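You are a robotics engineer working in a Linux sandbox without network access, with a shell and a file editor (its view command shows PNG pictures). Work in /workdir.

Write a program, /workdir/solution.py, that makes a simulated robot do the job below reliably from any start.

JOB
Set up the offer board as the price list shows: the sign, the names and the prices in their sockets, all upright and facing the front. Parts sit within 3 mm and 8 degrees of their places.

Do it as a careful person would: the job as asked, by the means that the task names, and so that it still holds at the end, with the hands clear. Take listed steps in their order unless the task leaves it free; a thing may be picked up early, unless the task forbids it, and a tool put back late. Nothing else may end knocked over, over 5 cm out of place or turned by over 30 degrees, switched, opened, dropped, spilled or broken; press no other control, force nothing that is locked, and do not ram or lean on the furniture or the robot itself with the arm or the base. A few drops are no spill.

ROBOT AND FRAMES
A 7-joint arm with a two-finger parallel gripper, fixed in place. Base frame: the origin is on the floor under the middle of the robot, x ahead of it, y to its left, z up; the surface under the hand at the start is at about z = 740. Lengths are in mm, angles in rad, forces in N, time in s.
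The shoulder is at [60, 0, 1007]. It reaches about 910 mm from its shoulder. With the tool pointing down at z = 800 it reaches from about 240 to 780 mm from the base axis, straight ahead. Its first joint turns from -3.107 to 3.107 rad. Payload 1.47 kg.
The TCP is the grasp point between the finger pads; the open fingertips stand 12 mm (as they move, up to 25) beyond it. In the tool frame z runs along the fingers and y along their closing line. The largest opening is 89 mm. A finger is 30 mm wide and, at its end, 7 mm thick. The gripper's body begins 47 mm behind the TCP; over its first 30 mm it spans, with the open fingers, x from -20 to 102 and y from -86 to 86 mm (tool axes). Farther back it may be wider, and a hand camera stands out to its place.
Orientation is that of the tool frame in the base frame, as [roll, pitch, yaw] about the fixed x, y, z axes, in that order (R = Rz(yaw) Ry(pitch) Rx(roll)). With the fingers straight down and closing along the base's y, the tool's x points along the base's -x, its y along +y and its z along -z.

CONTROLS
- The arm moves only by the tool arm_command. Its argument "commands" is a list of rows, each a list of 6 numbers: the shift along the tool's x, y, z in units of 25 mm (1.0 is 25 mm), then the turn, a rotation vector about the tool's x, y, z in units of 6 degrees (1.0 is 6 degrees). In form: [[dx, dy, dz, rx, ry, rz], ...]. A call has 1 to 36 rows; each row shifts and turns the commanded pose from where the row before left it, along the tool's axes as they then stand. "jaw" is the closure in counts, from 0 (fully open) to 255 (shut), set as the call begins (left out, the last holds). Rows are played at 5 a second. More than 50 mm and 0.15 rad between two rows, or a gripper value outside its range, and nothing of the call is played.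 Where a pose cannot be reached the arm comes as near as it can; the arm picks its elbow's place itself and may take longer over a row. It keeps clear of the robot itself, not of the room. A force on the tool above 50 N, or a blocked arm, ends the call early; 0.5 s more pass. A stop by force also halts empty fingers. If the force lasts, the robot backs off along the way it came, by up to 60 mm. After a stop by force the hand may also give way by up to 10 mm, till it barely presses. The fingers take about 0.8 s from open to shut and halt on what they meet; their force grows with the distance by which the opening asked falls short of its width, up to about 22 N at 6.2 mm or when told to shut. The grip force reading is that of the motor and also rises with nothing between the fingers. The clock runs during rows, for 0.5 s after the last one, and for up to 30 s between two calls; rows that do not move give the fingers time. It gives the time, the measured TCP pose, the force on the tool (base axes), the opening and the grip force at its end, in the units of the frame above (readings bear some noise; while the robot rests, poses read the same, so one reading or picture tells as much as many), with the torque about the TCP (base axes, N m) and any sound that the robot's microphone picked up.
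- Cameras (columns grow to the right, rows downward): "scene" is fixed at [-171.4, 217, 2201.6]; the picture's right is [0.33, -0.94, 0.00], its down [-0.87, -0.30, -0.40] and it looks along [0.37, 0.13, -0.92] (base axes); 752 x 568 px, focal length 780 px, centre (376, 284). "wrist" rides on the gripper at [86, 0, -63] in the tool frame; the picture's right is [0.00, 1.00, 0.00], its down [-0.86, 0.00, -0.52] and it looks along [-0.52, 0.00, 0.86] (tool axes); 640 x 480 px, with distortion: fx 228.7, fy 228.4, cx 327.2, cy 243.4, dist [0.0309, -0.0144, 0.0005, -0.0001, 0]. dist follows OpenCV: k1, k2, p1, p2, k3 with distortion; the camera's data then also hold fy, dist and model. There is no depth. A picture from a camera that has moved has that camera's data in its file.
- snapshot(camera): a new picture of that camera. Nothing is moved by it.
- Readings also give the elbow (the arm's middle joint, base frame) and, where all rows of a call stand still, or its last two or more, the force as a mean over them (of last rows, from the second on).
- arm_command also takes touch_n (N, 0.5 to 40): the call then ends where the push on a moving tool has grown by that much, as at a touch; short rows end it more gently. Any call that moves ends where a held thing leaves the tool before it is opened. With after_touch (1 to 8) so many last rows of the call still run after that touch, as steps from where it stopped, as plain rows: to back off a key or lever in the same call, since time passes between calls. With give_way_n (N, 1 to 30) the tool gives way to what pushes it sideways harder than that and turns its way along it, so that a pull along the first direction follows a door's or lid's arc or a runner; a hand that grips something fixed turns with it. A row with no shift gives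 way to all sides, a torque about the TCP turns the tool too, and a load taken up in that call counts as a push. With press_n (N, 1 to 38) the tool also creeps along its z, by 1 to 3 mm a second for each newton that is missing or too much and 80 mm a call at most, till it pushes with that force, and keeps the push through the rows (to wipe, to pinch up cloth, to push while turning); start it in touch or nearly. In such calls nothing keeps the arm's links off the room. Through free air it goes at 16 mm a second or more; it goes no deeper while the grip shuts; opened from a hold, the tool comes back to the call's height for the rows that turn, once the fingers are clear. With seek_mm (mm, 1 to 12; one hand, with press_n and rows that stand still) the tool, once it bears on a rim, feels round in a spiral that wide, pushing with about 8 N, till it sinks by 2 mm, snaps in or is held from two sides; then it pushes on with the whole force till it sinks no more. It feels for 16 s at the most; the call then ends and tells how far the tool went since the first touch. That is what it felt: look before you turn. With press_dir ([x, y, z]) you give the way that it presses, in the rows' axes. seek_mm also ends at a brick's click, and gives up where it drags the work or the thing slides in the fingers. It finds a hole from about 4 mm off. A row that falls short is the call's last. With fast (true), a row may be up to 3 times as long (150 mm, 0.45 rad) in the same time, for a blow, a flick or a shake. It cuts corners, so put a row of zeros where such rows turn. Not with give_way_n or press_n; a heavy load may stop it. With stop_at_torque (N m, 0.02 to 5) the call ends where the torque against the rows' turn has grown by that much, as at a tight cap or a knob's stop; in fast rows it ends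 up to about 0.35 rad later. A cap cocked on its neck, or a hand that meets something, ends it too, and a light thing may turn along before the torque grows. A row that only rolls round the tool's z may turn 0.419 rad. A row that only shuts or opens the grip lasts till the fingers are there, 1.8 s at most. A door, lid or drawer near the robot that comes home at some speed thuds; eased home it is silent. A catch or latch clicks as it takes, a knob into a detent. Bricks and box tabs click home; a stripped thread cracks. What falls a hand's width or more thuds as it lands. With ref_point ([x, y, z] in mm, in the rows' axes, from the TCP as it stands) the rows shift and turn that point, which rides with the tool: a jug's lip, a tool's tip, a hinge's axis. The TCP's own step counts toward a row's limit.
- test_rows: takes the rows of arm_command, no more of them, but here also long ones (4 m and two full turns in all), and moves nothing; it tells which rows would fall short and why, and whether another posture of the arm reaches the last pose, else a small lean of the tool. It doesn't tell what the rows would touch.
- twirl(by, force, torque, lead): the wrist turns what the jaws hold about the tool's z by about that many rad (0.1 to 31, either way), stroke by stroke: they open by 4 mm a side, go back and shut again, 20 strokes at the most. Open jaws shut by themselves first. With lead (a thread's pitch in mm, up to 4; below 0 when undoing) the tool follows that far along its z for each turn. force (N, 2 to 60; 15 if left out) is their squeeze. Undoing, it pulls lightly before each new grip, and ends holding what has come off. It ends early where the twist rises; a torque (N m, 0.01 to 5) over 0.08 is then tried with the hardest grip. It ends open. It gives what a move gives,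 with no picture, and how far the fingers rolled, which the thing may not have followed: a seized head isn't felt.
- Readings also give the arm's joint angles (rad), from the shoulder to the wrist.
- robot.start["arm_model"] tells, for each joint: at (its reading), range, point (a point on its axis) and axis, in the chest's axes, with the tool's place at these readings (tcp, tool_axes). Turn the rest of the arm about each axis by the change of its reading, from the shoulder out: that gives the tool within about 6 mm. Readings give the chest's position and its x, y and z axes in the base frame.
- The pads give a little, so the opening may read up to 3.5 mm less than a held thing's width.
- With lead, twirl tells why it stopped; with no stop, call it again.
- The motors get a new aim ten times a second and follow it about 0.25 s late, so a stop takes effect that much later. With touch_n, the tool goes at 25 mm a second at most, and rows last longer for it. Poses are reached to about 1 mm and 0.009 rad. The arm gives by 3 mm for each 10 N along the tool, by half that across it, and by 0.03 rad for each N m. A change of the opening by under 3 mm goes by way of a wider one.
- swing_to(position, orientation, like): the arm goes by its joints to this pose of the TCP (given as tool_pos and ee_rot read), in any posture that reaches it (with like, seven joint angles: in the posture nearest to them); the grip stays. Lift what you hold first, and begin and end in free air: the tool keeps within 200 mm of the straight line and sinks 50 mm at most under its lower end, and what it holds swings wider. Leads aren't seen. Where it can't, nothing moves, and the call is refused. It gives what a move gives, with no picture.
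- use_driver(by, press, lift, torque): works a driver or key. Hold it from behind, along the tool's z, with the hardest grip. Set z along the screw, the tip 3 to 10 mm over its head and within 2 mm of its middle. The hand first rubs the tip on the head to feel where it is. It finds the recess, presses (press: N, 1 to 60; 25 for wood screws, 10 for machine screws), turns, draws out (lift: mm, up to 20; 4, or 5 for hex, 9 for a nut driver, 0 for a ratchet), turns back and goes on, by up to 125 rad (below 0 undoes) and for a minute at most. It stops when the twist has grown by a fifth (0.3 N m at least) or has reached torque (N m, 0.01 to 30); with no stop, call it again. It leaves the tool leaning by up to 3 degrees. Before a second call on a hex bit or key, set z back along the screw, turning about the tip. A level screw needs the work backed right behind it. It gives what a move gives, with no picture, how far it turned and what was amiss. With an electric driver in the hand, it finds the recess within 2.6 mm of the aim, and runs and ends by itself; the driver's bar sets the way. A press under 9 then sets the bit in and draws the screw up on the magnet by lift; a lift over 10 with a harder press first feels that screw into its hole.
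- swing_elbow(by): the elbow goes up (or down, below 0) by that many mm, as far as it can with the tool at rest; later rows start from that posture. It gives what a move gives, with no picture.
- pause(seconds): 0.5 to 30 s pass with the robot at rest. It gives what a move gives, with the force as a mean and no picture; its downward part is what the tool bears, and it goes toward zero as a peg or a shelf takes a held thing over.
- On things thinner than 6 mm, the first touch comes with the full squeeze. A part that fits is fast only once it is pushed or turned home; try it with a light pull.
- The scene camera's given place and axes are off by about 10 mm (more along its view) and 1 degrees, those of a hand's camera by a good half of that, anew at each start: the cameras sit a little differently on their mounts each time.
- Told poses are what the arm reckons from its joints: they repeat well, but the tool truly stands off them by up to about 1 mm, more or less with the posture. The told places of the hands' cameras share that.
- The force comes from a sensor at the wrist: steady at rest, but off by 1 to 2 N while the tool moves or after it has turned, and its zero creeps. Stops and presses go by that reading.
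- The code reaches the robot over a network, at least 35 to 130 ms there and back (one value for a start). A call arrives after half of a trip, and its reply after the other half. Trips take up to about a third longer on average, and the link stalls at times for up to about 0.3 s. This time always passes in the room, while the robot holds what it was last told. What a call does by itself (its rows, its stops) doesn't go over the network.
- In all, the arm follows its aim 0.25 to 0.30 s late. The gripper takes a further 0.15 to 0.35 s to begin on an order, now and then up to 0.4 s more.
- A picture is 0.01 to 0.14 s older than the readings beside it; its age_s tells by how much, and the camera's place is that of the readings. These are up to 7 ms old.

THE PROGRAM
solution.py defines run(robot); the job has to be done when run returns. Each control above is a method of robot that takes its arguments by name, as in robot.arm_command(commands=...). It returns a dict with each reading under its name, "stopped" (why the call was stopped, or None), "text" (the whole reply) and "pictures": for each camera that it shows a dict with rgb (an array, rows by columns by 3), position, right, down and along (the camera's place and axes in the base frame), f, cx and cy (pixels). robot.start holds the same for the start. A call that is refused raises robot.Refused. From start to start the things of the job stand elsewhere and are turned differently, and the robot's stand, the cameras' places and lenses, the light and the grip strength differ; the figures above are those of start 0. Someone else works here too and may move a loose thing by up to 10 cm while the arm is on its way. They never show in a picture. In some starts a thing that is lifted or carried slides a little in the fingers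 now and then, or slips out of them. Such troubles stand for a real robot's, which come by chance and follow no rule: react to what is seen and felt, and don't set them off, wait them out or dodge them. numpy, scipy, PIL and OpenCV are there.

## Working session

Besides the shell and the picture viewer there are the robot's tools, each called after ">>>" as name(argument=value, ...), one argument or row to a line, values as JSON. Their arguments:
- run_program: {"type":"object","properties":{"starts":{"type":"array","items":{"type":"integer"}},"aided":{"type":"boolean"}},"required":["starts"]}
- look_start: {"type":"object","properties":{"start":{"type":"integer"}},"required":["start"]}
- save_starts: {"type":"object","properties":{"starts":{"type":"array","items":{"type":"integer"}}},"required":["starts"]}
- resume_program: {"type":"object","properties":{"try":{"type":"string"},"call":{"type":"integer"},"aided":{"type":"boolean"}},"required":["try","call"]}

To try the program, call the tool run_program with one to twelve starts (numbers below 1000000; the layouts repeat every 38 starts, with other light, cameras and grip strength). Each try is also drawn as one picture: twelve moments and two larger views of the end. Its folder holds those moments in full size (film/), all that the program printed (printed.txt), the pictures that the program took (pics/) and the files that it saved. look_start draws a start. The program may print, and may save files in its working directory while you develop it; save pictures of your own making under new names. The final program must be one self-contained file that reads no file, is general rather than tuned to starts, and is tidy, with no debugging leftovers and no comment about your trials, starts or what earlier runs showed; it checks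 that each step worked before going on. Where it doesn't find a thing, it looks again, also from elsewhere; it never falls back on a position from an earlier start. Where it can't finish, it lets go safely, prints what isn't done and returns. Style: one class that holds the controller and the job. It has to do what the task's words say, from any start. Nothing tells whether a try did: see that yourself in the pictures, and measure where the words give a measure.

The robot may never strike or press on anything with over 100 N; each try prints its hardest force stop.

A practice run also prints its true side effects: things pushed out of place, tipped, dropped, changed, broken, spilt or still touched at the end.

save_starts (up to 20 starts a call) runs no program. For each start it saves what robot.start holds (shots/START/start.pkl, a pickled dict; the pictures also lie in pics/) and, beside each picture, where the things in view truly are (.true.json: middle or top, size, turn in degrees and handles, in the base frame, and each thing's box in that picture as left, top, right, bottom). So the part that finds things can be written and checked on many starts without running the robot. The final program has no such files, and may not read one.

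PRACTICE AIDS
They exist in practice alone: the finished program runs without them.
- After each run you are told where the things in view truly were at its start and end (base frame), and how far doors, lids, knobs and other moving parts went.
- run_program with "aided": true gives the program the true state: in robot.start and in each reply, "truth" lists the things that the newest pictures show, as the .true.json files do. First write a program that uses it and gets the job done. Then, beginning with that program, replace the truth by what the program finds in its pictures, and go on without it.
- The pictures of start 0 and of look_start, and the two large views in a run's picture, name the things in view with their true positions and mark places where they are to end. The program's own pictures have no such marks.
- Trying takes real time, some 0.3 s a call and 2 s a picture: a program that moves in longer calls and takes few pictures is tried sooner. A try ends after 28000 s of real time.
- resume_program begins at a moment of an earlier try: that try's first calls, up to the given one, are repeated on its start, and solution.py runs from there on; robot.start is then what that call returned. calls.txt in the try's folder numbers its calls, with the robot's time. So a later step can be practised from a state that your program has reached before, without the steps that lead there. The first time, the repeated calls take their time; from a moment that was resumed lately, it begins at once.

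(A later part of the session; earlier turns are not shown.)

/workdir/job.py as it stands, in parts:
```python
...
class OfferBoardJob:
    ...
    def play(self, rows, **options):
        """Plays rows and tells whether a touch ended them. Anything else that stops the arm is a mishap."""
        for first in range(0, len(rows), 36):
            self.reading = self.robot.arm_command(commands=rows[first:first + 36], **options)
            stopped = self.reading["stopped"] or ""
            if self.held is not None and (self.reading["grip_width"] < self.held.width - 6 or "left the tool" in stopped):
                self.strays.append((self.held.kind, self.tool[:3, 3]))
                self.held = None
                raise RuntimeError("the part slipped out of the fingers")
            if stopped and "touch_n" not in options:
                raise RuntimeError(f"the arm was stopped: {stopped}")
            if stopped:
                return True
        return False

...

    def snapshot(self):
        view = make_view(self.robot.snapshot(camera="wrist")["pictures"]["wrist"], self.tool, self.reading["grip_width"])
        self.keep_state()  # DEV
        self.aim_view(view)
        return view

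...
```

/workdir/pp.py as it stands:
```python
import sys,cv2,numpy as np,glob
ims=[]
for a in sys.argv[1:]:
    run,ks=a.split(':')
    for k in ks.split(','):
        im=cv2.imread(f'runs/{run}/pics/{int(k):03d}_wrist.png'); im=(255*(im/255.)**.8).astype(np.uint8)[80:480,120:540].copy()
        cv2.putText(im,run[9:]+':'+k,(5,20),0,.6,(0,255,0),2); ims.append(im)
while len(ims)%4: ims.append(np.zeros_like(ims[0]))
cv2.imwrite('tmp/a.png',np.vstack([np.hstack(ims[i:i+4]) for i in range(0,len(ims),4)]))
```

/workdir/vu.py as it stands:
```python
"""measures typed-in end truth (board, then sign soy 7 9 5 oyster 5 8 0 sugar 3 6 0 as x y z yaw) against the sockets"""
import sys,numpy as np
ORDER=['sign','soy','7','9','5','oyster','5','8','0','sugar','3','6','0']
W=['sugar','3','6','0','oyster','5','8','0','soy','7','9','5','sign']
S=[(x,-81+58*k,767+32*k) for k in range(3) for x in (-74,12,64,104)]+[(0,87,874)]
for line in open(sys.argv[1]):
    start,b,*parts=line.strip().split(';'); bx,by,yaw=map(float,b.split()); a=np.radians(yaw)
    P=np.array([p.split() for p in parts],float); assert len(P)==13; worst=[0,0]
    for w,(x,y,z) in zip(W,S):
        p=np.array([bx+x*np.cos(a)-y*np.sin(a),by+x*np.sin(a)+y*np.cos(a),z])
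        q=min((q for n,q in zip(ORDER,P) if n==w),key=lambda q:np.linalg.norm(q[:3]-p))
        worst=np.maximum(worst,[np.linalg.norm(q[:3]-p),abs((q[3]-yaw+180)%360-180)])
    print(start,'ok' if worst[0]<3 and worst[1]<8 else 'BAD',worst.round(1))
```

>>> run_program(
  starts=[793527,61326,598292,290300,655642,927434,949660,500825,655395,906199],
  aided=false,
)

```text
start 793527: the program ran to its end; ended at 577 s after 333 calls; force stops 0; side effects: none; picture: runs/044_start793527/film.png
truly, at the start (base frame, mm): offer board middle [271.0, 502.0, 798.0], turned -40.0 degrees; offer sign middle [158.0, 752.0, 772.0], turned -45.0 degrees; soy sauce name block middle [166.0, 390.0, 758.0], turned -30.0 degrees; number seven block middle [540.0, 189.0, 762.0], turned 75.0 degrees; number nine block middle [220.0, 319.0, 758.0], turned 66.0 degrees; number five block middle [476.0, 387.0, 762.0], turned -42.0 degrees; oyster sauce name block middle [103.0, 622.0, 762.0], turned 45.0 degrees; number five block middle [387.0, 664.0, 758.0], turned -36.0 degrees; number eight block middle [285.0, 228.0, 758.0], turned -6.0 degrees; number zero block middle [662.0, 148.0, 758.0], turned 145.0 degrees; sugar name block middle [98.0, 734.0, 762.0], turned -48.0 degrees; number three block middle [564.0, 284.0, 762.0], turned 136.0 degrees; number six block middle [436.0, 321.0, 762.0], turned -99.0 degrees; number zero block middle [361.0, 173.0, 758.0], turned 8.0 degrees; number two block middle [410.0, 233.0, 762.0], turned -65.0 degrees; vinegar name block middle [23.0, 659.0, 762.0], turned -51.0 degrees
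truly, at the end (base frame, mm): offer board middle [271.0, 502.0, 798.0], turned -40.0 degrees; offer sign middle [326.0, 569.0, 874.0], turned -40.0 degrees; soy sauce name block middle [236.0, 576.0, 831.0], turned -40.0 degrees; number seven block middle [303.0, 521.0, 831.0], turned -40.0 degrees; number nine block middle [343.0, 488.0, 831.0], turned -40.0 degrees; number five block middle [266.0, 476.0, 799.0], turned -40.0 degrees; oyster sauce name block middle [199.0, 531.0, 799.0], turned -40.0 degrees; number five block middle [373.0, 462.0, 831.0], turned -40.0 degrees; number eight block middle [306.0, 443.0, 799.0], turned -40.0 degrees; number zero block middle [337.0, 418.0, 799.0], turned -40.0 degrees; sugar name block middle [162.0, 487.0, 767.0], turned -40.0 degrees; number three block middle [228.0, 431.0, 767.0], turned -40.0 degrees; number six block middle [268.0, 399.0, 767.0], turned -40.0 degrees; number zero block middle [299.0, 373.0, 767.0], turned -40.0 degrees; number two block middle [410.0, 233.0, 762.0], turned -65.0 degrees; number tray middle [477.0, 258.0, 746.0], turned -45.0 degrees
The offer board is set up.

start 61326: the program ran to its end; ended at 652 s after 352 calls; force stops 0; side effects: none; picture: runs/044_start61326/film.png
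truly, at the start (base frame, mm): offer board middle [613.0, 150.0, 798.0], turned 169.0 degrees; offer sign middle [542.0, 407.0, 772.0], turned -90.0 degrees; soy sauce name block middle [348.0, 364.0, 762.0], turned 176.0 degrees; number seven block middle [351.0, 218.0, 758.0], turned -30.0 degrees; number nine block middle [638.0, -118.0, 758.0], turned 31.0 degrees; number five block middle [492.0, -416.0, 758.0], turned -12.0 degrees; oyster sauce name block middle [300.0, 186.0, 758.0], turned -95.0 degrees; number five block middle [705.0, -6.0, 758.0], turned 58.0 degrees; number eight block middle [321.0, 66.0, 758.0], turned 89.0 degrees; number zero block middle [468.0, -48.0, 762.0], turned 37.0 degrees; sugar name block middle [620.0, 366.0, 758.0], turned 77.0 degrees; number three block middle [419.0, 58.0, 758.0], turned -71.0 degrees; number six block middle [338.0, 12.0, 758.0], turned -23.0 degrees; number zero block middle [497.0, -172.0, 762.0], turned -106.0 degrees; vinegar name block middle [381.0, 437.0, 762.0], turned -96.0 degrees; number two block middle [355.0, -125.0, 762.0], turned -110.0 degrees
truly, at the end (base frame, mm): offer board middle [613.0, 150.0, 798.0], turned 169.0 degrees; offer sign middle [596.0, 65.0, 874.0], turned 168.0 degrees; soy sauce name block middle [678.0, 101.0, 831.0], turned 169.0 degrees; number seven block middle [595.0, 118.0, 831.0], turned 169.0 degrees; number nine block middle [543.0, 128.0, 831.0], turned 169.0 degrees; number five block middle [504.0, 137.0, 831.0], turned 168.0 degrees; oyster sauce name block middle [690.0, 158.0, 799.0], turned 169.0 degrees; number five block middle [605.0, 175.0, 799.0], turned 168.0 degrees; number eight block middle [555.0, 186.0, 799.0], turned 168.0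 degrees; number zero block middle [527.0, 250.0, 767.0], turned 169.0 degrees; sugar name block middle [702.0, 215.0, 767.0], turned 169.0 degrees; number three block middle [617.0, 233.0, 767.0], turned 168.0 degrees; number six block middle [566.0, 243.0, 767.0], turned 169.0 degrees; number zero block middle [515.0, 193.0, 799.0], turned 169.0 degrees; name tray middle [434.0, 407.0, 746.0], turned -90.0 degrees; price list middle [766.0, 502.0, 873.0], turned -91.0 degrees
'SPECIAL OFFER': the offer board is lost from sight
The offer board is set up.

start 598292: the program ran to its end; ended at 543 s after 301 calls; force stops 0; side effects: none; picture: runs/044_start598292/film.png
truly, at the start (base frame, mm): offer board middle [481.0, 39.0, 798.0], turned -77.0 degrees; offer sign middle [530.0, 310.0, 772.0], turned -92.0 degrees; soy sauce name block middle [609.0, 278.0, 758.0], turned -110.0 degrees; number seven block middle [622.0, -217.0, 758.0], turned 155.0 degrees; number nine block middle [376.0, -351.0, 762.0], turned 162.0 degrees; number five block middle [281.0, -256.0, 758.0], turned 141.0 degrees; oyster sauce name block middle [315.0, 18.0, 758.0], turned 82.0 degrees; number five block middle [429.0, -175.0, 762.0], turned -54.0 degrees; number eight block middle [256.0, -206.0, 758.0], turned -37.0 degrees; number zero block middle [261.0, -71.0, 758.0], turned 127.0 degrees; sugar name block middle [605.0, 405.0, 758.0], turned -65.0 degrees; number three block middle [298.0, -114.0, 758.0], turned -53.0 degrees; number six block middle [465.0, -503.0, 758.0], turned 6.0 degrees; number zero block middle [417.0, -470.0, 758.0], turned -45.0 degrees; number two block middle [355.0, -225.0, 762.0], turned -110.0 degrees
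truly, at the end (base frame, mm): offer board middle [481.0, 39.0, 798.0], turned -77.0 degrees; offer sign middle [566.0, 60.0, 874.0], turned -77.0 degrees; soy sauce name block middle [498.0, 119.0, 831.0], turned -77.0 degrees; number seven block middle [518.0, 36.0, 831.0], turned -77.0 degrees; number nine block middle [530.0, -15.0, 831.0], turned -77.0 degrees; number five block middle [539.0, -54.0, 831.0], turned -77.0 degrees; oyster sauce name block middle [442.0, 105.0, 799.0], turned -77.0 degrees; number five block middle [461.0, 23.0, 799.0], turned -77.0 degrees; number eight block middle [473.0, -28.0, 799.0], turned -77.0 degrees; number zero block middle [426.0, -81.0, 767.0], turned -77.0 degrees; sugar name block middle [385.0, 92.0, 767.0], turned -77.0 degrees; number three block middle [404.0, 8.0, 767.0], turned -77.0 degrees; number six block middle [417.0, -42.0, 767.0], turned -77.0 degrees; number zero block middle [483.0, -67.0, 799.0], turned -76.0 degrees; number two block middle [355.0, -225.0, 762.0], turned -110.0 degrees; number tray middle [420.0, -255.0, 746.0], turned -90.0 degrees
The offer board is set up.

start 290300: the program ran to its end; ended at 1310 s after 723 calls; force stops 0; side effects: none; picture: runs/044_start290300/film.png
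truly, at the start (base frame, mm): offer board middle [399.0, 574.0, 798.0], turned -134.0 degrees; offer sign middle [193.0, 787.0, 772.0], turned -45.0 degrees; soy sauce name block middle [120.0, 747.0, 762.0], turned 156.0 degrees; number seven block middle [358.0, 222.0, 758.0], turned 143.0 degrees; number nine block middle [480.0, 118.0, 758.0], turned -144.0 degrees; number five block middle [482.0, 384.0, 762.0], turned -6.0 degrees; oyster sauce name block middle [13.0, 661.0, 762.0], turned 144.0 degrees; number five block middle [524.0, 344.0, 762.0], turned 22.0 degrees; number eight block middle [698.0, 242.0, 758.0], turned 124.0 degrees; number zero block middle [269.0, 323.0, 758.0], turned -156.0 degrees; sugar name block middle [202.0, 508.0, 758.0], turned 134.0 degrees; number three block middle [344.0, 372.0, 758.0], turned 155.0 degrees; number six block middle [529.0, 485.0, 758.0], turned -27.0 degrees; number zero block middle [554.0, 296.0, 762.0], turned 137.0 degrees; number two block middle [445.0, 269.0, 762.0], turned -65.0 degrees; number tray middle [513.0, 293.0, 746.0], turned -45.0 degrees
truly, at the end (base frame, mm): offer board middle [403.0, 573.0, 798.0], turned -135.0 degrees; offer sign middle [464.0, 512.0, 874.0], turned -135.0 degrees; soy sauce name block middle [480.0, 600.0, 831.0], turned -135.0 degrees; number seven block middle [418.0, 540.0, 831.0], turned -135.0 degrees; number nine block middle [383.0, 503.0, 831.0], turned -135.0 degrees; number five block middle [378.0, 581.0, 799.0], turned -135.0 degrees; oyster sauce name block middle [439.0, 641.0, 799.0], turned -135.0 degrees; number five block middle [354.0, 475.0, 831.0], turned -135.0 degrees; number eight block middle [342.0, 545.0, 799.0], turned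 -135.0 degrees; number zero block middle [272.0, 557.0, 767.0], turned -135.0 degrees; sugar name block middle [398.0, 683.0, 767.0], turned -135.0 degrees; number three block middle [338.0, 622.0, 767.0], turned -135.0 degrees; number six block middle [300.0, 585.0, 767.0], turned -135.0 degrees; number zero block middle [312.0, 516.0, 799.0], turned -135.0 degrees; name tray middle [117.0, 711.0, 746.0], turned -45.0 degrees; number two block middle [445.0, 269.0, 762.0], turned -65.0 degrees
'SUGAR': the part slipped out of the fingers
'SUGAR': the arm was stopped: stopped in row 4: the held thing left the tool; the commanded pose is now the measured one
'SUGAR': the part is not between the pads
'SUGAR': the part is not between the pads
'SUGAR': the arm was stopped: stopped in row 5: the held thing left the tool; the commanded pose is now the measured one
'SUGAR': the part slipped out of the fingers
'SUGAR': the part slipped out of the fingers
'SUGAR': the part is not between the pads
The offer board is set up.

start 655642: the program ran to its end; ended at 559 s after 308 calls; force stops 0; side effects: none; picture: runs/044_start655642/film.png
truly, at the start (base frame, mm): offer board middle [517.0, 417.0, 798.0], turned 43.0 degrees; offer sign middle [297.0, 607.0, 772.0], turned -52.0 degrees; soy sauce name block middle [83.0, 404.0, 758.0], turned -45.0 degrees; number seven block middle [452.0, 191.0, 758.0], turned -84.0 degrees; number nine block middle [404.0, 109.0, 758.0], turned 48.0 degrees; number five block middle [729.0, 290.0, 758.0], turned 29.0 degrees; oyster sauce name block middle [154.0, 441.0, 762.0], turned -73.0 degrees; number five block middle [307.0, 382.0, 758.0], turned -21.0 degrees; number eight block middle [436.0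, 72.0, 758.0], turned -82.0 degrees; number zero block middle [572.0, -36.0, 758.0], turned 11.0 degrees; sugar name block middle [211.0, 564.0, 762.0], turned 128.0 degrees; number three block middle [329.0, 205.0, 758.0], turned 38.0 degrees; number six block middle [703.0, -60.0, 758.0], turned 91.0 degrees; number zero block middle [846.0, 32.0, 758.0], turned 13.0 degrees; number two block middle [552.0, 92.0, 762.0], turned -65.0 degrees; number one block middle [640.0, 95.0, 762.0], turned -45.0 degrees
truly, at the end (base frame, mm): offer board middle [517.0, 417.0, 798.0], turned 43.0 degrees; offer sign middle [457.0, 481.0, 874.0], turned 43.0 degrees; soy sauce name block middle [438.0, 392.0, 831.0], turned 43.0 degrees; number seven block middle [502.0, 451.0, 831.0], turned 43.0 degrees; number nine block middle [540.0, 486.0, 831.0], turned 43.0 degrees; number five block middle [569.0, 514.0, 831.0], turned 42.0 degrees; oyster sauce name block middle [477.0, 350.0, 799.0], turned 43.0 degrees; number five block middle [541.0, 408.0, 799.0], turned 43.0 degrees; number eight block middle [579.0, 443.0, 799.0], turned 43.0 degrees; number zero block middle [648.0, 427.0, 767.0], turned 42.0 degrees; sugar name block middle [517.0, 308.0, 767.0], turned 43.0 degrees; number three block middle [580.0, 365.0, 767.0], turned 43.0 degrees; number six block middle [619.0, 401.0, 767.0], turned 43.0 degrees; number zero block middle [609.0, 470.0, 799.0], turned 43.0 degrees; number two block middle [552.0, 92.0, 762.0], turned -65.0 degrees; number tray middle [619.0, 117.0, 746.0], turned -45.0 degrees
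The offer board is set up.

start 927434: the program ran to its end; ended at 872 s after 498 calls; force stops 0; side effects: none; picture: runs/044_start927434/film.png
truly, at the start (base frame, mm): offer board middle [458.0, 109.0, 798.0], turned -93.0 degrees; offer sign middle [546.0, 389.0, 772.0], turned -93.0 degrees; soy sauce name block middle [650.0, 121.0, 758.0], turned -1.0 degrees; number seven block middle [304.0, -40.0, 758.0], turned -18.0 degrees; number nine block middle [513.0, -248.0, 762.0], turned -90.0 degrees; number five block middle [614.0, -44.0, 758.0], turned -81.0 degrees; oyster sauce name block middle [639.0, 371.0, 758.0], turned -76.0 degrees; number five block middle [511.0, -361.0, 758.0], turned -88.0 degrees; number eight block middle [771.0, 40.0, 758.0], turned 16.0 degrees; number zero block middle [302.0, 29.0, 758.0], turned -34.0 degrees; sugar name block middle [260.0, 322.0, 749.0], turned 97.0 degrees; number three block middle [287.0, -253.0, 758.0], turned 102.0 degrees; number six block middle [484.0, -458.0, 758.0], turned -151.0 degrees; number zero block middle [459.0, -186.0, 762.0], turned 78.0 degrees; number two block middle [355.0, -175.0, 762.0], turned -110.0 degrees; number one block middle [420.0, -235.0, 762.0], turned -90.0 degrees
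truly, at the end (base frame, mm): offer board middle [458.0, 109.0, 798.0], turned -93.0 degrees; offer sign middle [546.0, 104.0, 874.0], turned -93.0 degrees; soy sauce name block middle [498.0, 182.0, 831.0], turned -93.0 degrees; number seven block middle [492.0, 96.0, 831.0], turned -93.0 degrees; number nine block middle [490.0, 43.0, 831.0], turned -93.0 degrees; number five block middle [435.0, 99.0, 799.0], turned -93.0 degrees; oyster sauce name block middle [440.0, 185.0, 799.0], turned -94.0 degrees; number five block middle [487.0, 3.0, 831.0], turned -93.0 degrees; number eight block middle [432.0, 47.0, 799.0], turned -93.0 degrees; number zero block middle [371.0, 11.0, 767.0], turned -93.0 degrees; sugar name block middle [382.0, 188.0, 767.0], turned -93.0 degrees; number three block middle [376.0, 102.0, 767.0], turned -93.0 degrees; number six block middle [374.0, 50.0, 767.0], turned -93.0 degrees; number zero block middle [430.0, 7.0, 799.0], turned -93.0 degrees; name tray middle [438.0, 395.0, 746.0], turned -93.0 degrees; vinegar name block middle [386.0, 428.0, 762.0], turned -99.0 degrees
'0': the part does not go into its socket
'8': the part slipped out of the fingers
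The offer board is set up.

start 949660: the program ran to its end; ended at 607 s after 346 calls; force stops 0; side effects: none; picture: runs/044_start949660/film.png
truly, at the start (base frame, mm): offer board middle [403.0, 467.0, 798.0], turned -54.0 degrees; offer sign middle [264.0, 716.0, 772.0], turned -45.0 degrees; soy sauce name block middle [187.0, 695.0, 762.0], turned -106.0 degrees; number seven block middle [257.0, 331.0, 758.0], turned -154.0 degrees; number nine block middle [450.0, 159.0, 758.0], turned 98.0 degrees; number five block middle [627.0, 243.0, 762.0], turned -48.0 degrees; oyster sauce name block middle [206.0, 416.0, 758.0], turned 127.0 degrees; number five block middle [683.0, 368.0, 758.0], turned 30.0 degrees; number eight block middle [830.0, 93.0, 758.0], turned -172.0 degrees; number zero block middle [726.0, 2.0, 758.0], turned -152.0 degrees; sugar name block middle [322.0, 768.0, 758.0], turned -76.0 degrees; number three block middle [597.0, 136.0, 762.0], turned -42.0 degrees; number six block middle [584.0, -9.0, 758.0], turned 37.0 degrees; number zero block middle [610.0, 332.0, 762.0], turned 178.0 degrees; number two block middle [529.0, 201.0, 762.0], turned -67.0 degrees; number tray middle [597.0, 223.0, 746.0], turned -47.0 degrees
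truly, at the end (base frame, mm): offer board middle [403.0, 467.0, 798.0], turned -54.0 degrees; offer sign middle [473.0, 518.0, 874.0], turned -54.0 degrees; soy sauce name block middle [387.0, 547.0, 831.0], turned -54.0 degrees; number seven block middle [438.0, 479.0, 831.0], turned -54.0 degrees; number nine block middle [469.0, 436.0, 831.0], turned -54.0 degrees; number five block middle [493.0, 404.0, 831.0], turned -54.0 degrees; oyster sauce name block middle [341.0, 513.0, 799.0], turned -54.0 degrees; number five block middle [392.0, 444.0, 799.0], turned -54.0 degrees; number eight block middle [422.0, 402.0, 799.0], turned -54.0 degrees; number zero block middle [446.0, 370.0, 799.0], turned -54.0 degrees; sugar name block middle [294.0, 479.0, 767.0], turned -53.0 degrees; number three block middle [345.0, 410.0, 767.0], turned -54.0 degrees; number six block middle [374.0, 368.0, 767.0], turned -54.0 degrees; number zero block middle [399.0, 336.0, 767.0], turned -54.0 degrees; number two block middle [529.0, 201.0, 762.0], turned -67.0 degrees; number tray middle [597.0, 223.0, 746.0], turned -47.0 degrees
The offer board is set up.

start 500825: the program ran to its end; ended at 649 s after 347 calls; force stops 0; side effects: none; picture: runs/044_start500825/film.png
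truly, at the start (base frame, mm): offer board middle [492.0, 421.0, 798.0], turned -132.0 degrees; offer sign middle [214.0, 665.0, 772.0], turned -43.0 degrees; soy sauce name block middle [271.0, 471.0, 758.0], turned 36.0 degrees; number seven block middle [509.0, 164.0, 762.0], turned -65.0 degrees; number nine block middle [374.0, 216.0, 758.0], turned 99.0 degrees; number five block middle [658.0, -89.0, 758.0], turned 88.0 degrees; oyster sauce name block middle [226.0, 259.0, 758.0], turned -20.0 degrees; number five block middle [633.0, 276.0, 758.0], turned 33.0 degrees; number eight block middle [726.0, -71.0, 758.0], turned -148.0 degrees; number zero block middle [298.0, 193.0, 758.0], turned 39.0 degrees; sugar name block middle [152.0, 361.0, 758.0], turned -139.0 degrees; number three block middle [430.0, 19.0, 758.0], turned -128.0 degrees; number six block middle [712.0, -16.0, 758.0], turned 49.0 degrees; number zero block middle [573.0, 308.0, 758.0], turned 131.0 degrees; number two block middle [481.0, 92.0, 762.0], turned -65.0 degrees; number tray middle [548.0, 117.0, 746.0], turned -45.0 degrees
truly, at the end (base frame, mm): offer board middle [492.0, 421.0, 798.0], turned -132.0 degrees; offer sign middle [557.0, 364.0, 874.0], turned -132.0 degrees; soy sauce name block middle [567.0, 453.0, 831.0], turned -132.0 degrees; number seven block middle [510.0, 389.0, 831.0], turned -132.0 degrees; number nine block middle [475.0, 350.0, 831.0], turned -132.0 degrees; number five block middle [449.0, 321.0, 831.0], turned -132.0 degrees; oyster sauce name block middle [524.0, 491.0, 799.0], turned -132.0 degrees; number five block middle [467.0, 428.0, 799.0], turned -132.0 degrees; number eight block middle [432.0, 389.0, 799.0], turned -132.0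 degrees; number zero block middle [406.0, 358.0, 799.0], turned -132.0 degrees; sugar name block middle [481.0, 530.0, 767.0], turned -132.0 degrees; number three block middle [423.0, 466.0, 767.0], turned -132.0 degrees; number six block middle [388.0, 428.0, 767.0], turned -132.0 degrees; number zero block middle [362.0, 398.0, 767.0], turned -132.0 degrees; name tray middle [141.0, 586.0, 746.0], turned -43.0 degrees; vinegar name block middle [83.0, 568.0, 762.0], turned -49.0 degrees
The offer board is set up.

start 655395: the program ran to its end; ended at 570 s after 308 calls; force stops 0; side effects: none; picture: runs/044_start655395/film.png
truly, at the start (base frame, mm): offer board middle [375.0, 364.0, 798.0], turned -42.0 degrees; offer sign middle [228.0, 610.0, 772.0], turned -45.0 degrees; soy sauce name block middle [240.0, 270.0, 758.0], turned 128.0 degrees; number seven block middle [656.0, 11.0, 758.0], turned -42.0 degrees; number nine block middle [594.0, 191.0, 762.0], turned 1.0 degrees; number five block middle [543.0, 178.0, 762.0], turned 33.0 degrees; oyster sauce name block middle [276.0, 186.0, 758.0], turned -136.0 degrees; number five block middle [602.0, 281.0, 758.0], turned 171.0 degrees; number eight block middle [666.0, 402.0, 758.0], turned 162.0 degrees; number zero block middle [450.0, 161.0, 762.0], turned -50.0 degrees; sugar name block middle [82.0, 714.0, 758.0], turned 23.0 degrees; number three block middle [639.0, -68.0, 758.0], turned -172.0 degrees; number six block middle [361.0, 88.0, 758.0], turned -166.0 degrees; number zero block middle [491.0, 182.0, 762.0], turned 89.0 degrees; vinegar name block middle [93.0, 518.0, 762.0], turned -51.0 degrees; name tray middle [152.0, 534.0, 746.0], turned -45.0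 degrees
truly, at the end (base frame, mm): offer board middle [375.0, 364.0, 798.0], turned -42.0 degrees; offer sign middle [434.0, 428.0, 874.0], turned -43.0 degrees; soy sauce name block middle [344.0, 440.0, 831.0], turned -43.0 degrees; number seven block middle [409.0, 382.0, 831.0], turned -43.0 degrees; number nine block middle [446.0, 347.0, 831.0], turned -43.0 degrees; number five block middle [475.0, 319.0, 831.0], turned -43.0 degrees; oyster sauce name block middle [306.0, 397.0, 799.0], turned -42.0 degrees; number five block middle [369.0, 339.0, 799.0], turned -42.0 degrees; number eight block middle [407.0, 304.0, 799.0], turned -43.0 degrees; number zero block middle [436.0, 276.0, 799.0], turned -42.0 degrees; sugar name block middle [266.0, 355.0, 767.0], turned -42.0 degrees; number three block middle [329.0, 296.0, 767.0], turned -42.0 degrees; number six block middle [367.0, 261.0, 767.0], turned -42.0 degrees; number zero block middle [397.0, 234.0, 767.0], turned -42.0 degrees; number two block middle [481.0, 92.0, 762.0], turned -65.0 degrees; number tray middle [548.0, 117.0, 746.0], turned -45.0 degrees
The offer board is set up.

start 906199: the program ran to its end; ended at 667 s after 360 calls; force stops 0; side effects: none; picture: runs/044_start906199/film.png
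truly, at the start (base frame, mm): offer board middle [389.0, 434.0, 798.0], turned -43.0 degrees; offer sign middle [228.0, 681.0, 772.0], turned -45.0 degrees; soy sauce name block middle [156.0, 654.0, 762.0], turned -24.0 degrees; number seven block middle [479.0, 33.0, 758.0], turned -85.0 degrees; number nine block middle [616.0, -53.0, 758.0], turned 155.0 degrees; number five block middle [324.0, 187.0, 758.0], turned -163.0 degrees; oyster sauce name block middle [57.0, 442.0, 749.0], turned 110.0 degrees; number five block middle [258.0, 358.0, 758.0], turned -111.0 degrees; number eight block middle [448.0, 97.0, 758.0], turned -171.0 degrees; number zero block middle [577.0, 105.0, 762.0], turned 66.0 degrees; sugar name block middle [182.0, 403.0, 758.0], turned 148.0 degrees; number three block middle [677.0, 403.0, 758.0], turned -63.0 degrees; number six block middle [335.0, 288.0, 758.0], turned 119.0 degrees; number zero block middle [695.0, 108.0, 758.0], turned 164.0 degrees; number two block middle [481.0, 163.0, 762.0], turned -65.0 degrees; number one block middle [569.0, 166.0, 762.0], turned -45.0 degrees
truly, at the end (base frame, mm): offer board middle [389.0, 434.0, 798.0], turned -43.0 degrees; offer sign middle [449.0, 497.0, 874.0], turned -43.0 degrees; soy sauce name block middle [359.0, 509.0, 831.0], turned -43.0 degrees; number seven block middle [422.0, 450.0, 831.0], turned -44.0 degrees; number nine block middle [460.0, 415.0, 831.0], turned -43.0 degrees; number five block middle [489.0, 387.0, 831.0], turned -43.0 degrees; oyster sauce name block middle [320.0, 467.0, 799.0], turned -43.0 degrees; number five block middle [382.0, 408.0, 799.0], turned -43.0 degrees; number eight block middle [420.0, 372.0, 799.0], turned -43.0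 degrees; number zero block middle [409.0, 304.0, 767.0], turned -44.0 degrees; sugar name block middle [280.0, 425.0, 767.0], turned -43.0 degrees; number three block middle [343.0, 367.0, 767.0], turned -44.0 degrees; number six block middle [380.0, 331.0, 767.0], turned -44.0 degrees; number zero block middle [449.0, 345.0, 799.0], turned -44.0 degrees; name tray middle [152.0, 605.0, 746.0], turned -45.0 degrees; vinegar name block middle [93.0, 588.0, 762.0], turned -51.0 degrees
The offer board is set up.
```

```bash
cd /workdir && cat > ends4.txt <<'E'
793527;271 502 -40;326 569 874 -40;236 576 831 -40;303 521 831 -40;343 488 831 -40;266 476 799 -40;199 531 799 -40;373 462 831 -40;306 443 799 -40;337 418 799 -40;162 487 767 -40;228 431 767 -40;268 399 767 -40;299 373 767 -40
61326;613 150 169;596 65 874 168;678 101 831 169;595 118 831 169;543 128 831 169;504 137 831 168;690 158 799 169;605 175 799 168;555 186 799 168;527 250 767 169;702 215 767 169;617 233 767 168;566 243 767 169;515 193 799 169
598292;481 39 -77;566 60 874 -77;498 119 831 -77;518 36 831 -77;530 -15 831 -77;539 -54 831 -77;442 105 799 -77;461 23 799 -77;473 -28 799 -77;426 -81 767 -77;385 92 767 -77;404 8 767 -77;417 -42 767 -77;483 -67 799 -76
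290300;403 573 -135;464 512 874 -135;480 600 831 -135;418 540 831 -135;383 503 831 -135;378 581 799 -135;439 641 799 -135;354 475 831 -135;342 545 799 -135;272 557 767 -135;398 683 767 -135;338 622 767 -135;300 585 767 -135;312 516 799 -135
655642;517 417 43;457 481 874 43;438 392 831 43;502 451 831 43;540 486 831 43;569 514 831 42;477 350 799 43;541 408 799 43;579 443 799 43;648 427 767 42;517 308 767 43;580 365 767 43;619 401 767 43;609 470 799 43
927434;458 109 -93;546 104 874 -93;498 182 831 -93;492 96 831 -93;490 43 831 -93;435 99 799 -93;440 185 799 -94;487 3 831 -93;432 47 799 -93;371 11 767 -93;382 188 767 -93;376 102 767 -93;374 50 767 -93;430 7 799 -93
949660;403 467 -54;473 518 874 -54;387 547 831 -54;438 479 831 -54;469 436 831 -54;493 404 831 -54;341 513 799 -54;392 444 799 -54;422 402 799 -54;446 370 799 -54;294 479 767 -53;345 410 767 -54;374 368 767 -54;399 336 767 -54
500825;492 421 -132;557 364 874 -132;567 453 831 -132;510 389 831 -132;475 350 831 -132;449 321 831 -132;524 491 799 -132;467 428 799 -132;432 389 799 -132;406 358 799 -132;481 530 767 -132;423 466 767 -132;388 428 767 -132;362 398 767 -132
655395;375 364 -42;434 428 874 -43;344 440 831 -43;409 382 831 -43;446 347 831 -43;475 319 831 -43;306 397 799 -42;369 339 799 -42;407 304 799 -43;436 276 799 -42;266 355 767 -42;329 296 767 -42;367 261 767 -42;397 234 767 -42
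906199;389 434 -43;449 497 874 -43;359 509 831 -43;422 450 831 -44;460 415 831 -43;489 387 831 -43;320 467 799 -43;382 408 799 -43;420 372 799 -43;409 304 767 -44;280 425 767 -43;343 367 767 -44;380 331 767 -44;449 345 799 -44
E
python vu.py ends4.txt; ls runs/044_start290300/pics | grep png | tr '\n' ' ' | cut -c1-1500; echo; sed -n 30,260p runs/044_start290300/calls.txt | grep -v test_rows | sed 's/arm_command/a/;s/snapshot/S/;s/ s / /' | tr '\n' ';'
```

```text
793527 ok [1.2 0. ]
61326 ok [1.5 1. ]
598292 ok [1.4 1. ]
290300 ok [1.3 0. ]
655642 ok [1.7 1. ]
927434 ok [1.8 1. ]
949660 ok [1.2 1. ]
500825 ok [1.3 0. ]
655395 ok [1.7 1. ]
906199 ok [1.7 1. ]
000_scene.png 000_wrist.png 003_wrist.png 006_wrist.png 008_wrist.png 010_wrist.png 013_wrist.png 015_wrist.png 019_wrist.png 023_wrist.png 026_wrist.png 030_wrist.png 034_wrist.png 039_wrist.png 050_wrist.png 060_wrist.png 063_wrist.png 067_wrist.png 073_wrist.png 083_wrist.png 088_wrist.png 093_wrist.png 098_wrist.png 101_wrist.png 106_wrist.png 119_wrist.png 122_wrist.png 125_wrist.png 129_wrist.png 134_wrist.png 145_wrist.png 148_wrist.png 152_wrist.png 155_wrist.png 160_wrist.png 167_wrist.png 176_wrist.png 180_wrist.png 185_wrist.png 191_wrist.png 195_wrist.png 198_wrist.png 201_wrist.png 205_wrist.png 209_wrist.png 218_wrist.png 228_wrist.png 231_wrist.png 234_wrist.png 239_wrist.png 248_wrist.png 257_wrist.png 262_wrist.png 279_wrist.png 283_wrist.png 292_wrist.png 303_wrist.png 306_wrist.png 309_wrist.png 312_wrist.png 323_wrist.png 326_wrist.png 330_wrist.png 333_wrist.png 336_wrist.png 340_wrist.png 349_wrist.png 358_wrist.png 362_wrist.png 374_wrist.png 377_wrist.png 380_wrist.png 387_wrist.png 397_wrist.png 409_wrist.png 417_wrist.png 423_wrist.png 428_wrist.png 432_wrist.png 442_wrist.png 446_wrist.png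 452_wrist.png 456_wrist.png 464_wrist.png 468_wrist.png 473_wrist.png 478_wrist.png 486_wrist.png 490_wrist.png 495_wrist.png 502_wrist.png 512_wrist.png 518_wrist.png 522_wrist.png 529_wrist.png 537_wrist.png 541_wrist.png 548_wrist.png 552_wrist.png 561_wrist.png 565_wrist.png 570_wrist.png 574_wrist.png 578_wrist.png 587_wrist.png 595_wrist.png 599_wrist.png 60

30 48.9 a;31 48.9 S;32 50.9 a;33 51.7 a;34 54.7 a;35 56.5 a;36 57.7 a;38 63.1 a;39 63.2 S;40 65.0 a;41 69.2 a;42 70.6 a;43 71.7 a;44 74.1 a;46 77.0 a;47 77.0 S;49 81.3 a;50 81.3 S;52 88.0 a;53 88.0 S;54 89.2 a;56 96.0 a;57 96.1 S;58 99.0 a;59 102.0 a;60 103.9 a;61 105.3 a;62 106.5 a;64 112.0 a;65 112.0 S;66 116.6 a;68 120.5 a;69 120.5 S;70 121.7 a;72 128.5 a;73 128.6 S;74 130.0 a;76 136.7 a;77 136.7 S;79 142.8 a;80 142.8 S;81 144.1 a;83 150.1 a;84 150.2 S;85 153.2 a;86 156.4 a;87 158.8 a;88 161.9 a;89 163.3 a;90 164.5 a;91 165.4 a;93 170.7 a;94 170.8 S;96 174.4 a;97 174.7 S;99 178.6 a;100 178.7 S;102 184.5 a;103 184.6 S;104 186.2 a;106 190.9 a;107 190.9 S;108 193.4 a;109 196.4 a;110 198.6 a;111 200.4 a;112 202.0 a;113 203.1 a;114 204.5 a;116 207.0 a;117 207.0 S;119 211.0 a;120 211.1 S;122 215.2 a;123 215.2 S;125 221.1 a;126 221.1 S;127 222.8 a;129 227.4 a;130 227.4 S;131 230.9 a;133 238.7 a;135 239.5 a;136 239.6 S;137 242.5 a;138 245.7 a;139 248.1 a;140 249.7 a;141 250.9 a;143 256.6 a;144 256.7 S;145 261.5 a;147 265.5 a;148 265.6 S;149 266.8 a;151 273.0 a;152 273.1 S;153 274.5 a;155 282.4 a;157 283.4 a;158 283.5 S;160 288.2 a;161 288.3 S;163 292.9 a;164 293.0 S;166 299.8 a;167 299.8 S;169 304.6 a;170 304.7 S;171 306.4 a;173 311.3 a;174 311.3 S;175 313.2 a;176 314.2 a;177 317.3 a;178 318.9 a;179 320.1 a;181 325.8 a;182 325.8 S;183 328.5 a;184 336.1 a;185 337.5 a;186 339.3 a;187 340.9 a;188 342.9 a;190 347.4 a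;191 347.4 S;193 354.9 a;194 354.9 S;196 360.3 a;197 360.4 S;198 362.1 a;200 365.8 a;201 365.8 S;202 367.7 a;203 368.5 a;204 371.5 a;205 373.5 a;206 374.6 a;208 381.7 a;209 381.8 S;210 383.4 a;211 387.8 a;212 389.3 a;213 390.7 a;214 392.3 a;215 394.6 a;217 398.7 a;218 398.7 S;219 400.4 a;221 406.8 a;222 406.9 S;223 409.6 a;224 410.4 a;225 413.3 a;226 415.1 a;227 416.3 a;229 423.6 a;230 425.0 a;231 426.2 a;232 428.8 a;234 429.8 a;235 433.9 swing_to;237 437.1 a;238 437.2 S;239 439.6 a;241 442.7 a;242 442.7 S;243 444.9 a;244 445.7 a;245 448.5 a;246 450.2 a;247 451.4 a;249 457.8 a;250 457.9 S;251 460.3 a;252 461.1 a;253 468.9 a;254 472.9 a;255 474.3 a;256 475.3 a;257 477.7 a;259 483.6 a;260 483.6 S;
```

View /workdir/runs/044_start290300/film.png

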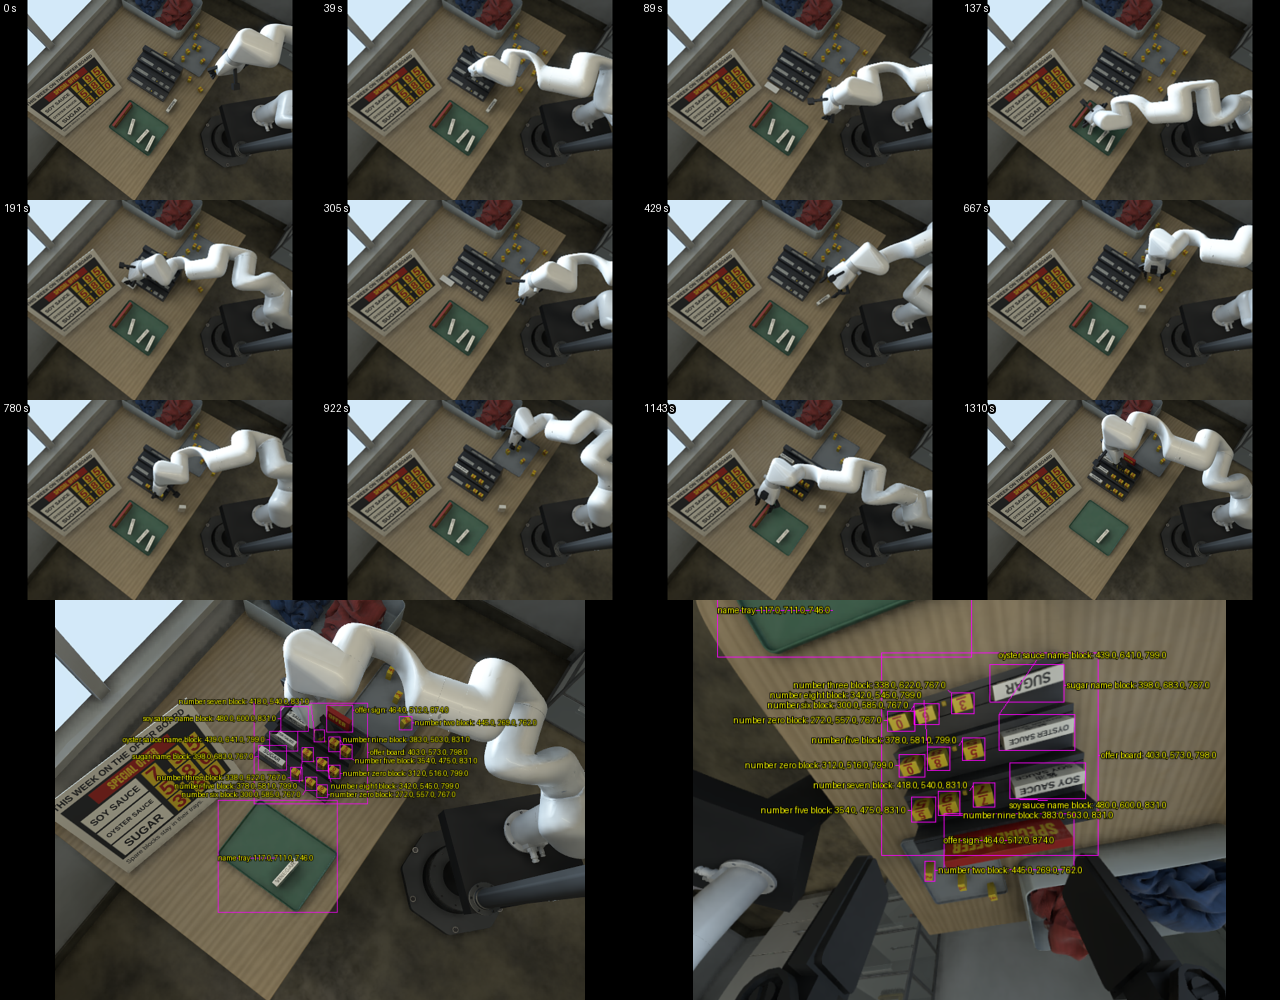

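```bash
cd /workdir && python pp.py 044_start290300:039,050,060,063,067,073,083,088,093,098,101,106,119,122,125,129 && cp tmp/a.png tmp/a1.png && python pp.py 044_start290300:134,145,148,152,155,160,167,176,180,185,191,195,198,201,205,209 && cp tmp/a.png tmp/a2.png && python pp.py 044_start290300:218,228,231,234,239,248,257,262,279,283,292,303,306,309,312,323 && cp tmp/a.png tmp/a3.png; python - <<'E'
import cv2
for k in '123':
    im=cv2.imread(f'/workdir/tmp/a{k}.png'); cv2.imwrite(f'/workdir/tmp/a{k}.png',cv2.resize(im,None,fx=.85,fy=.85,interpolation=cv2.INTER_AREA))
E
```

```text
(no output)
```

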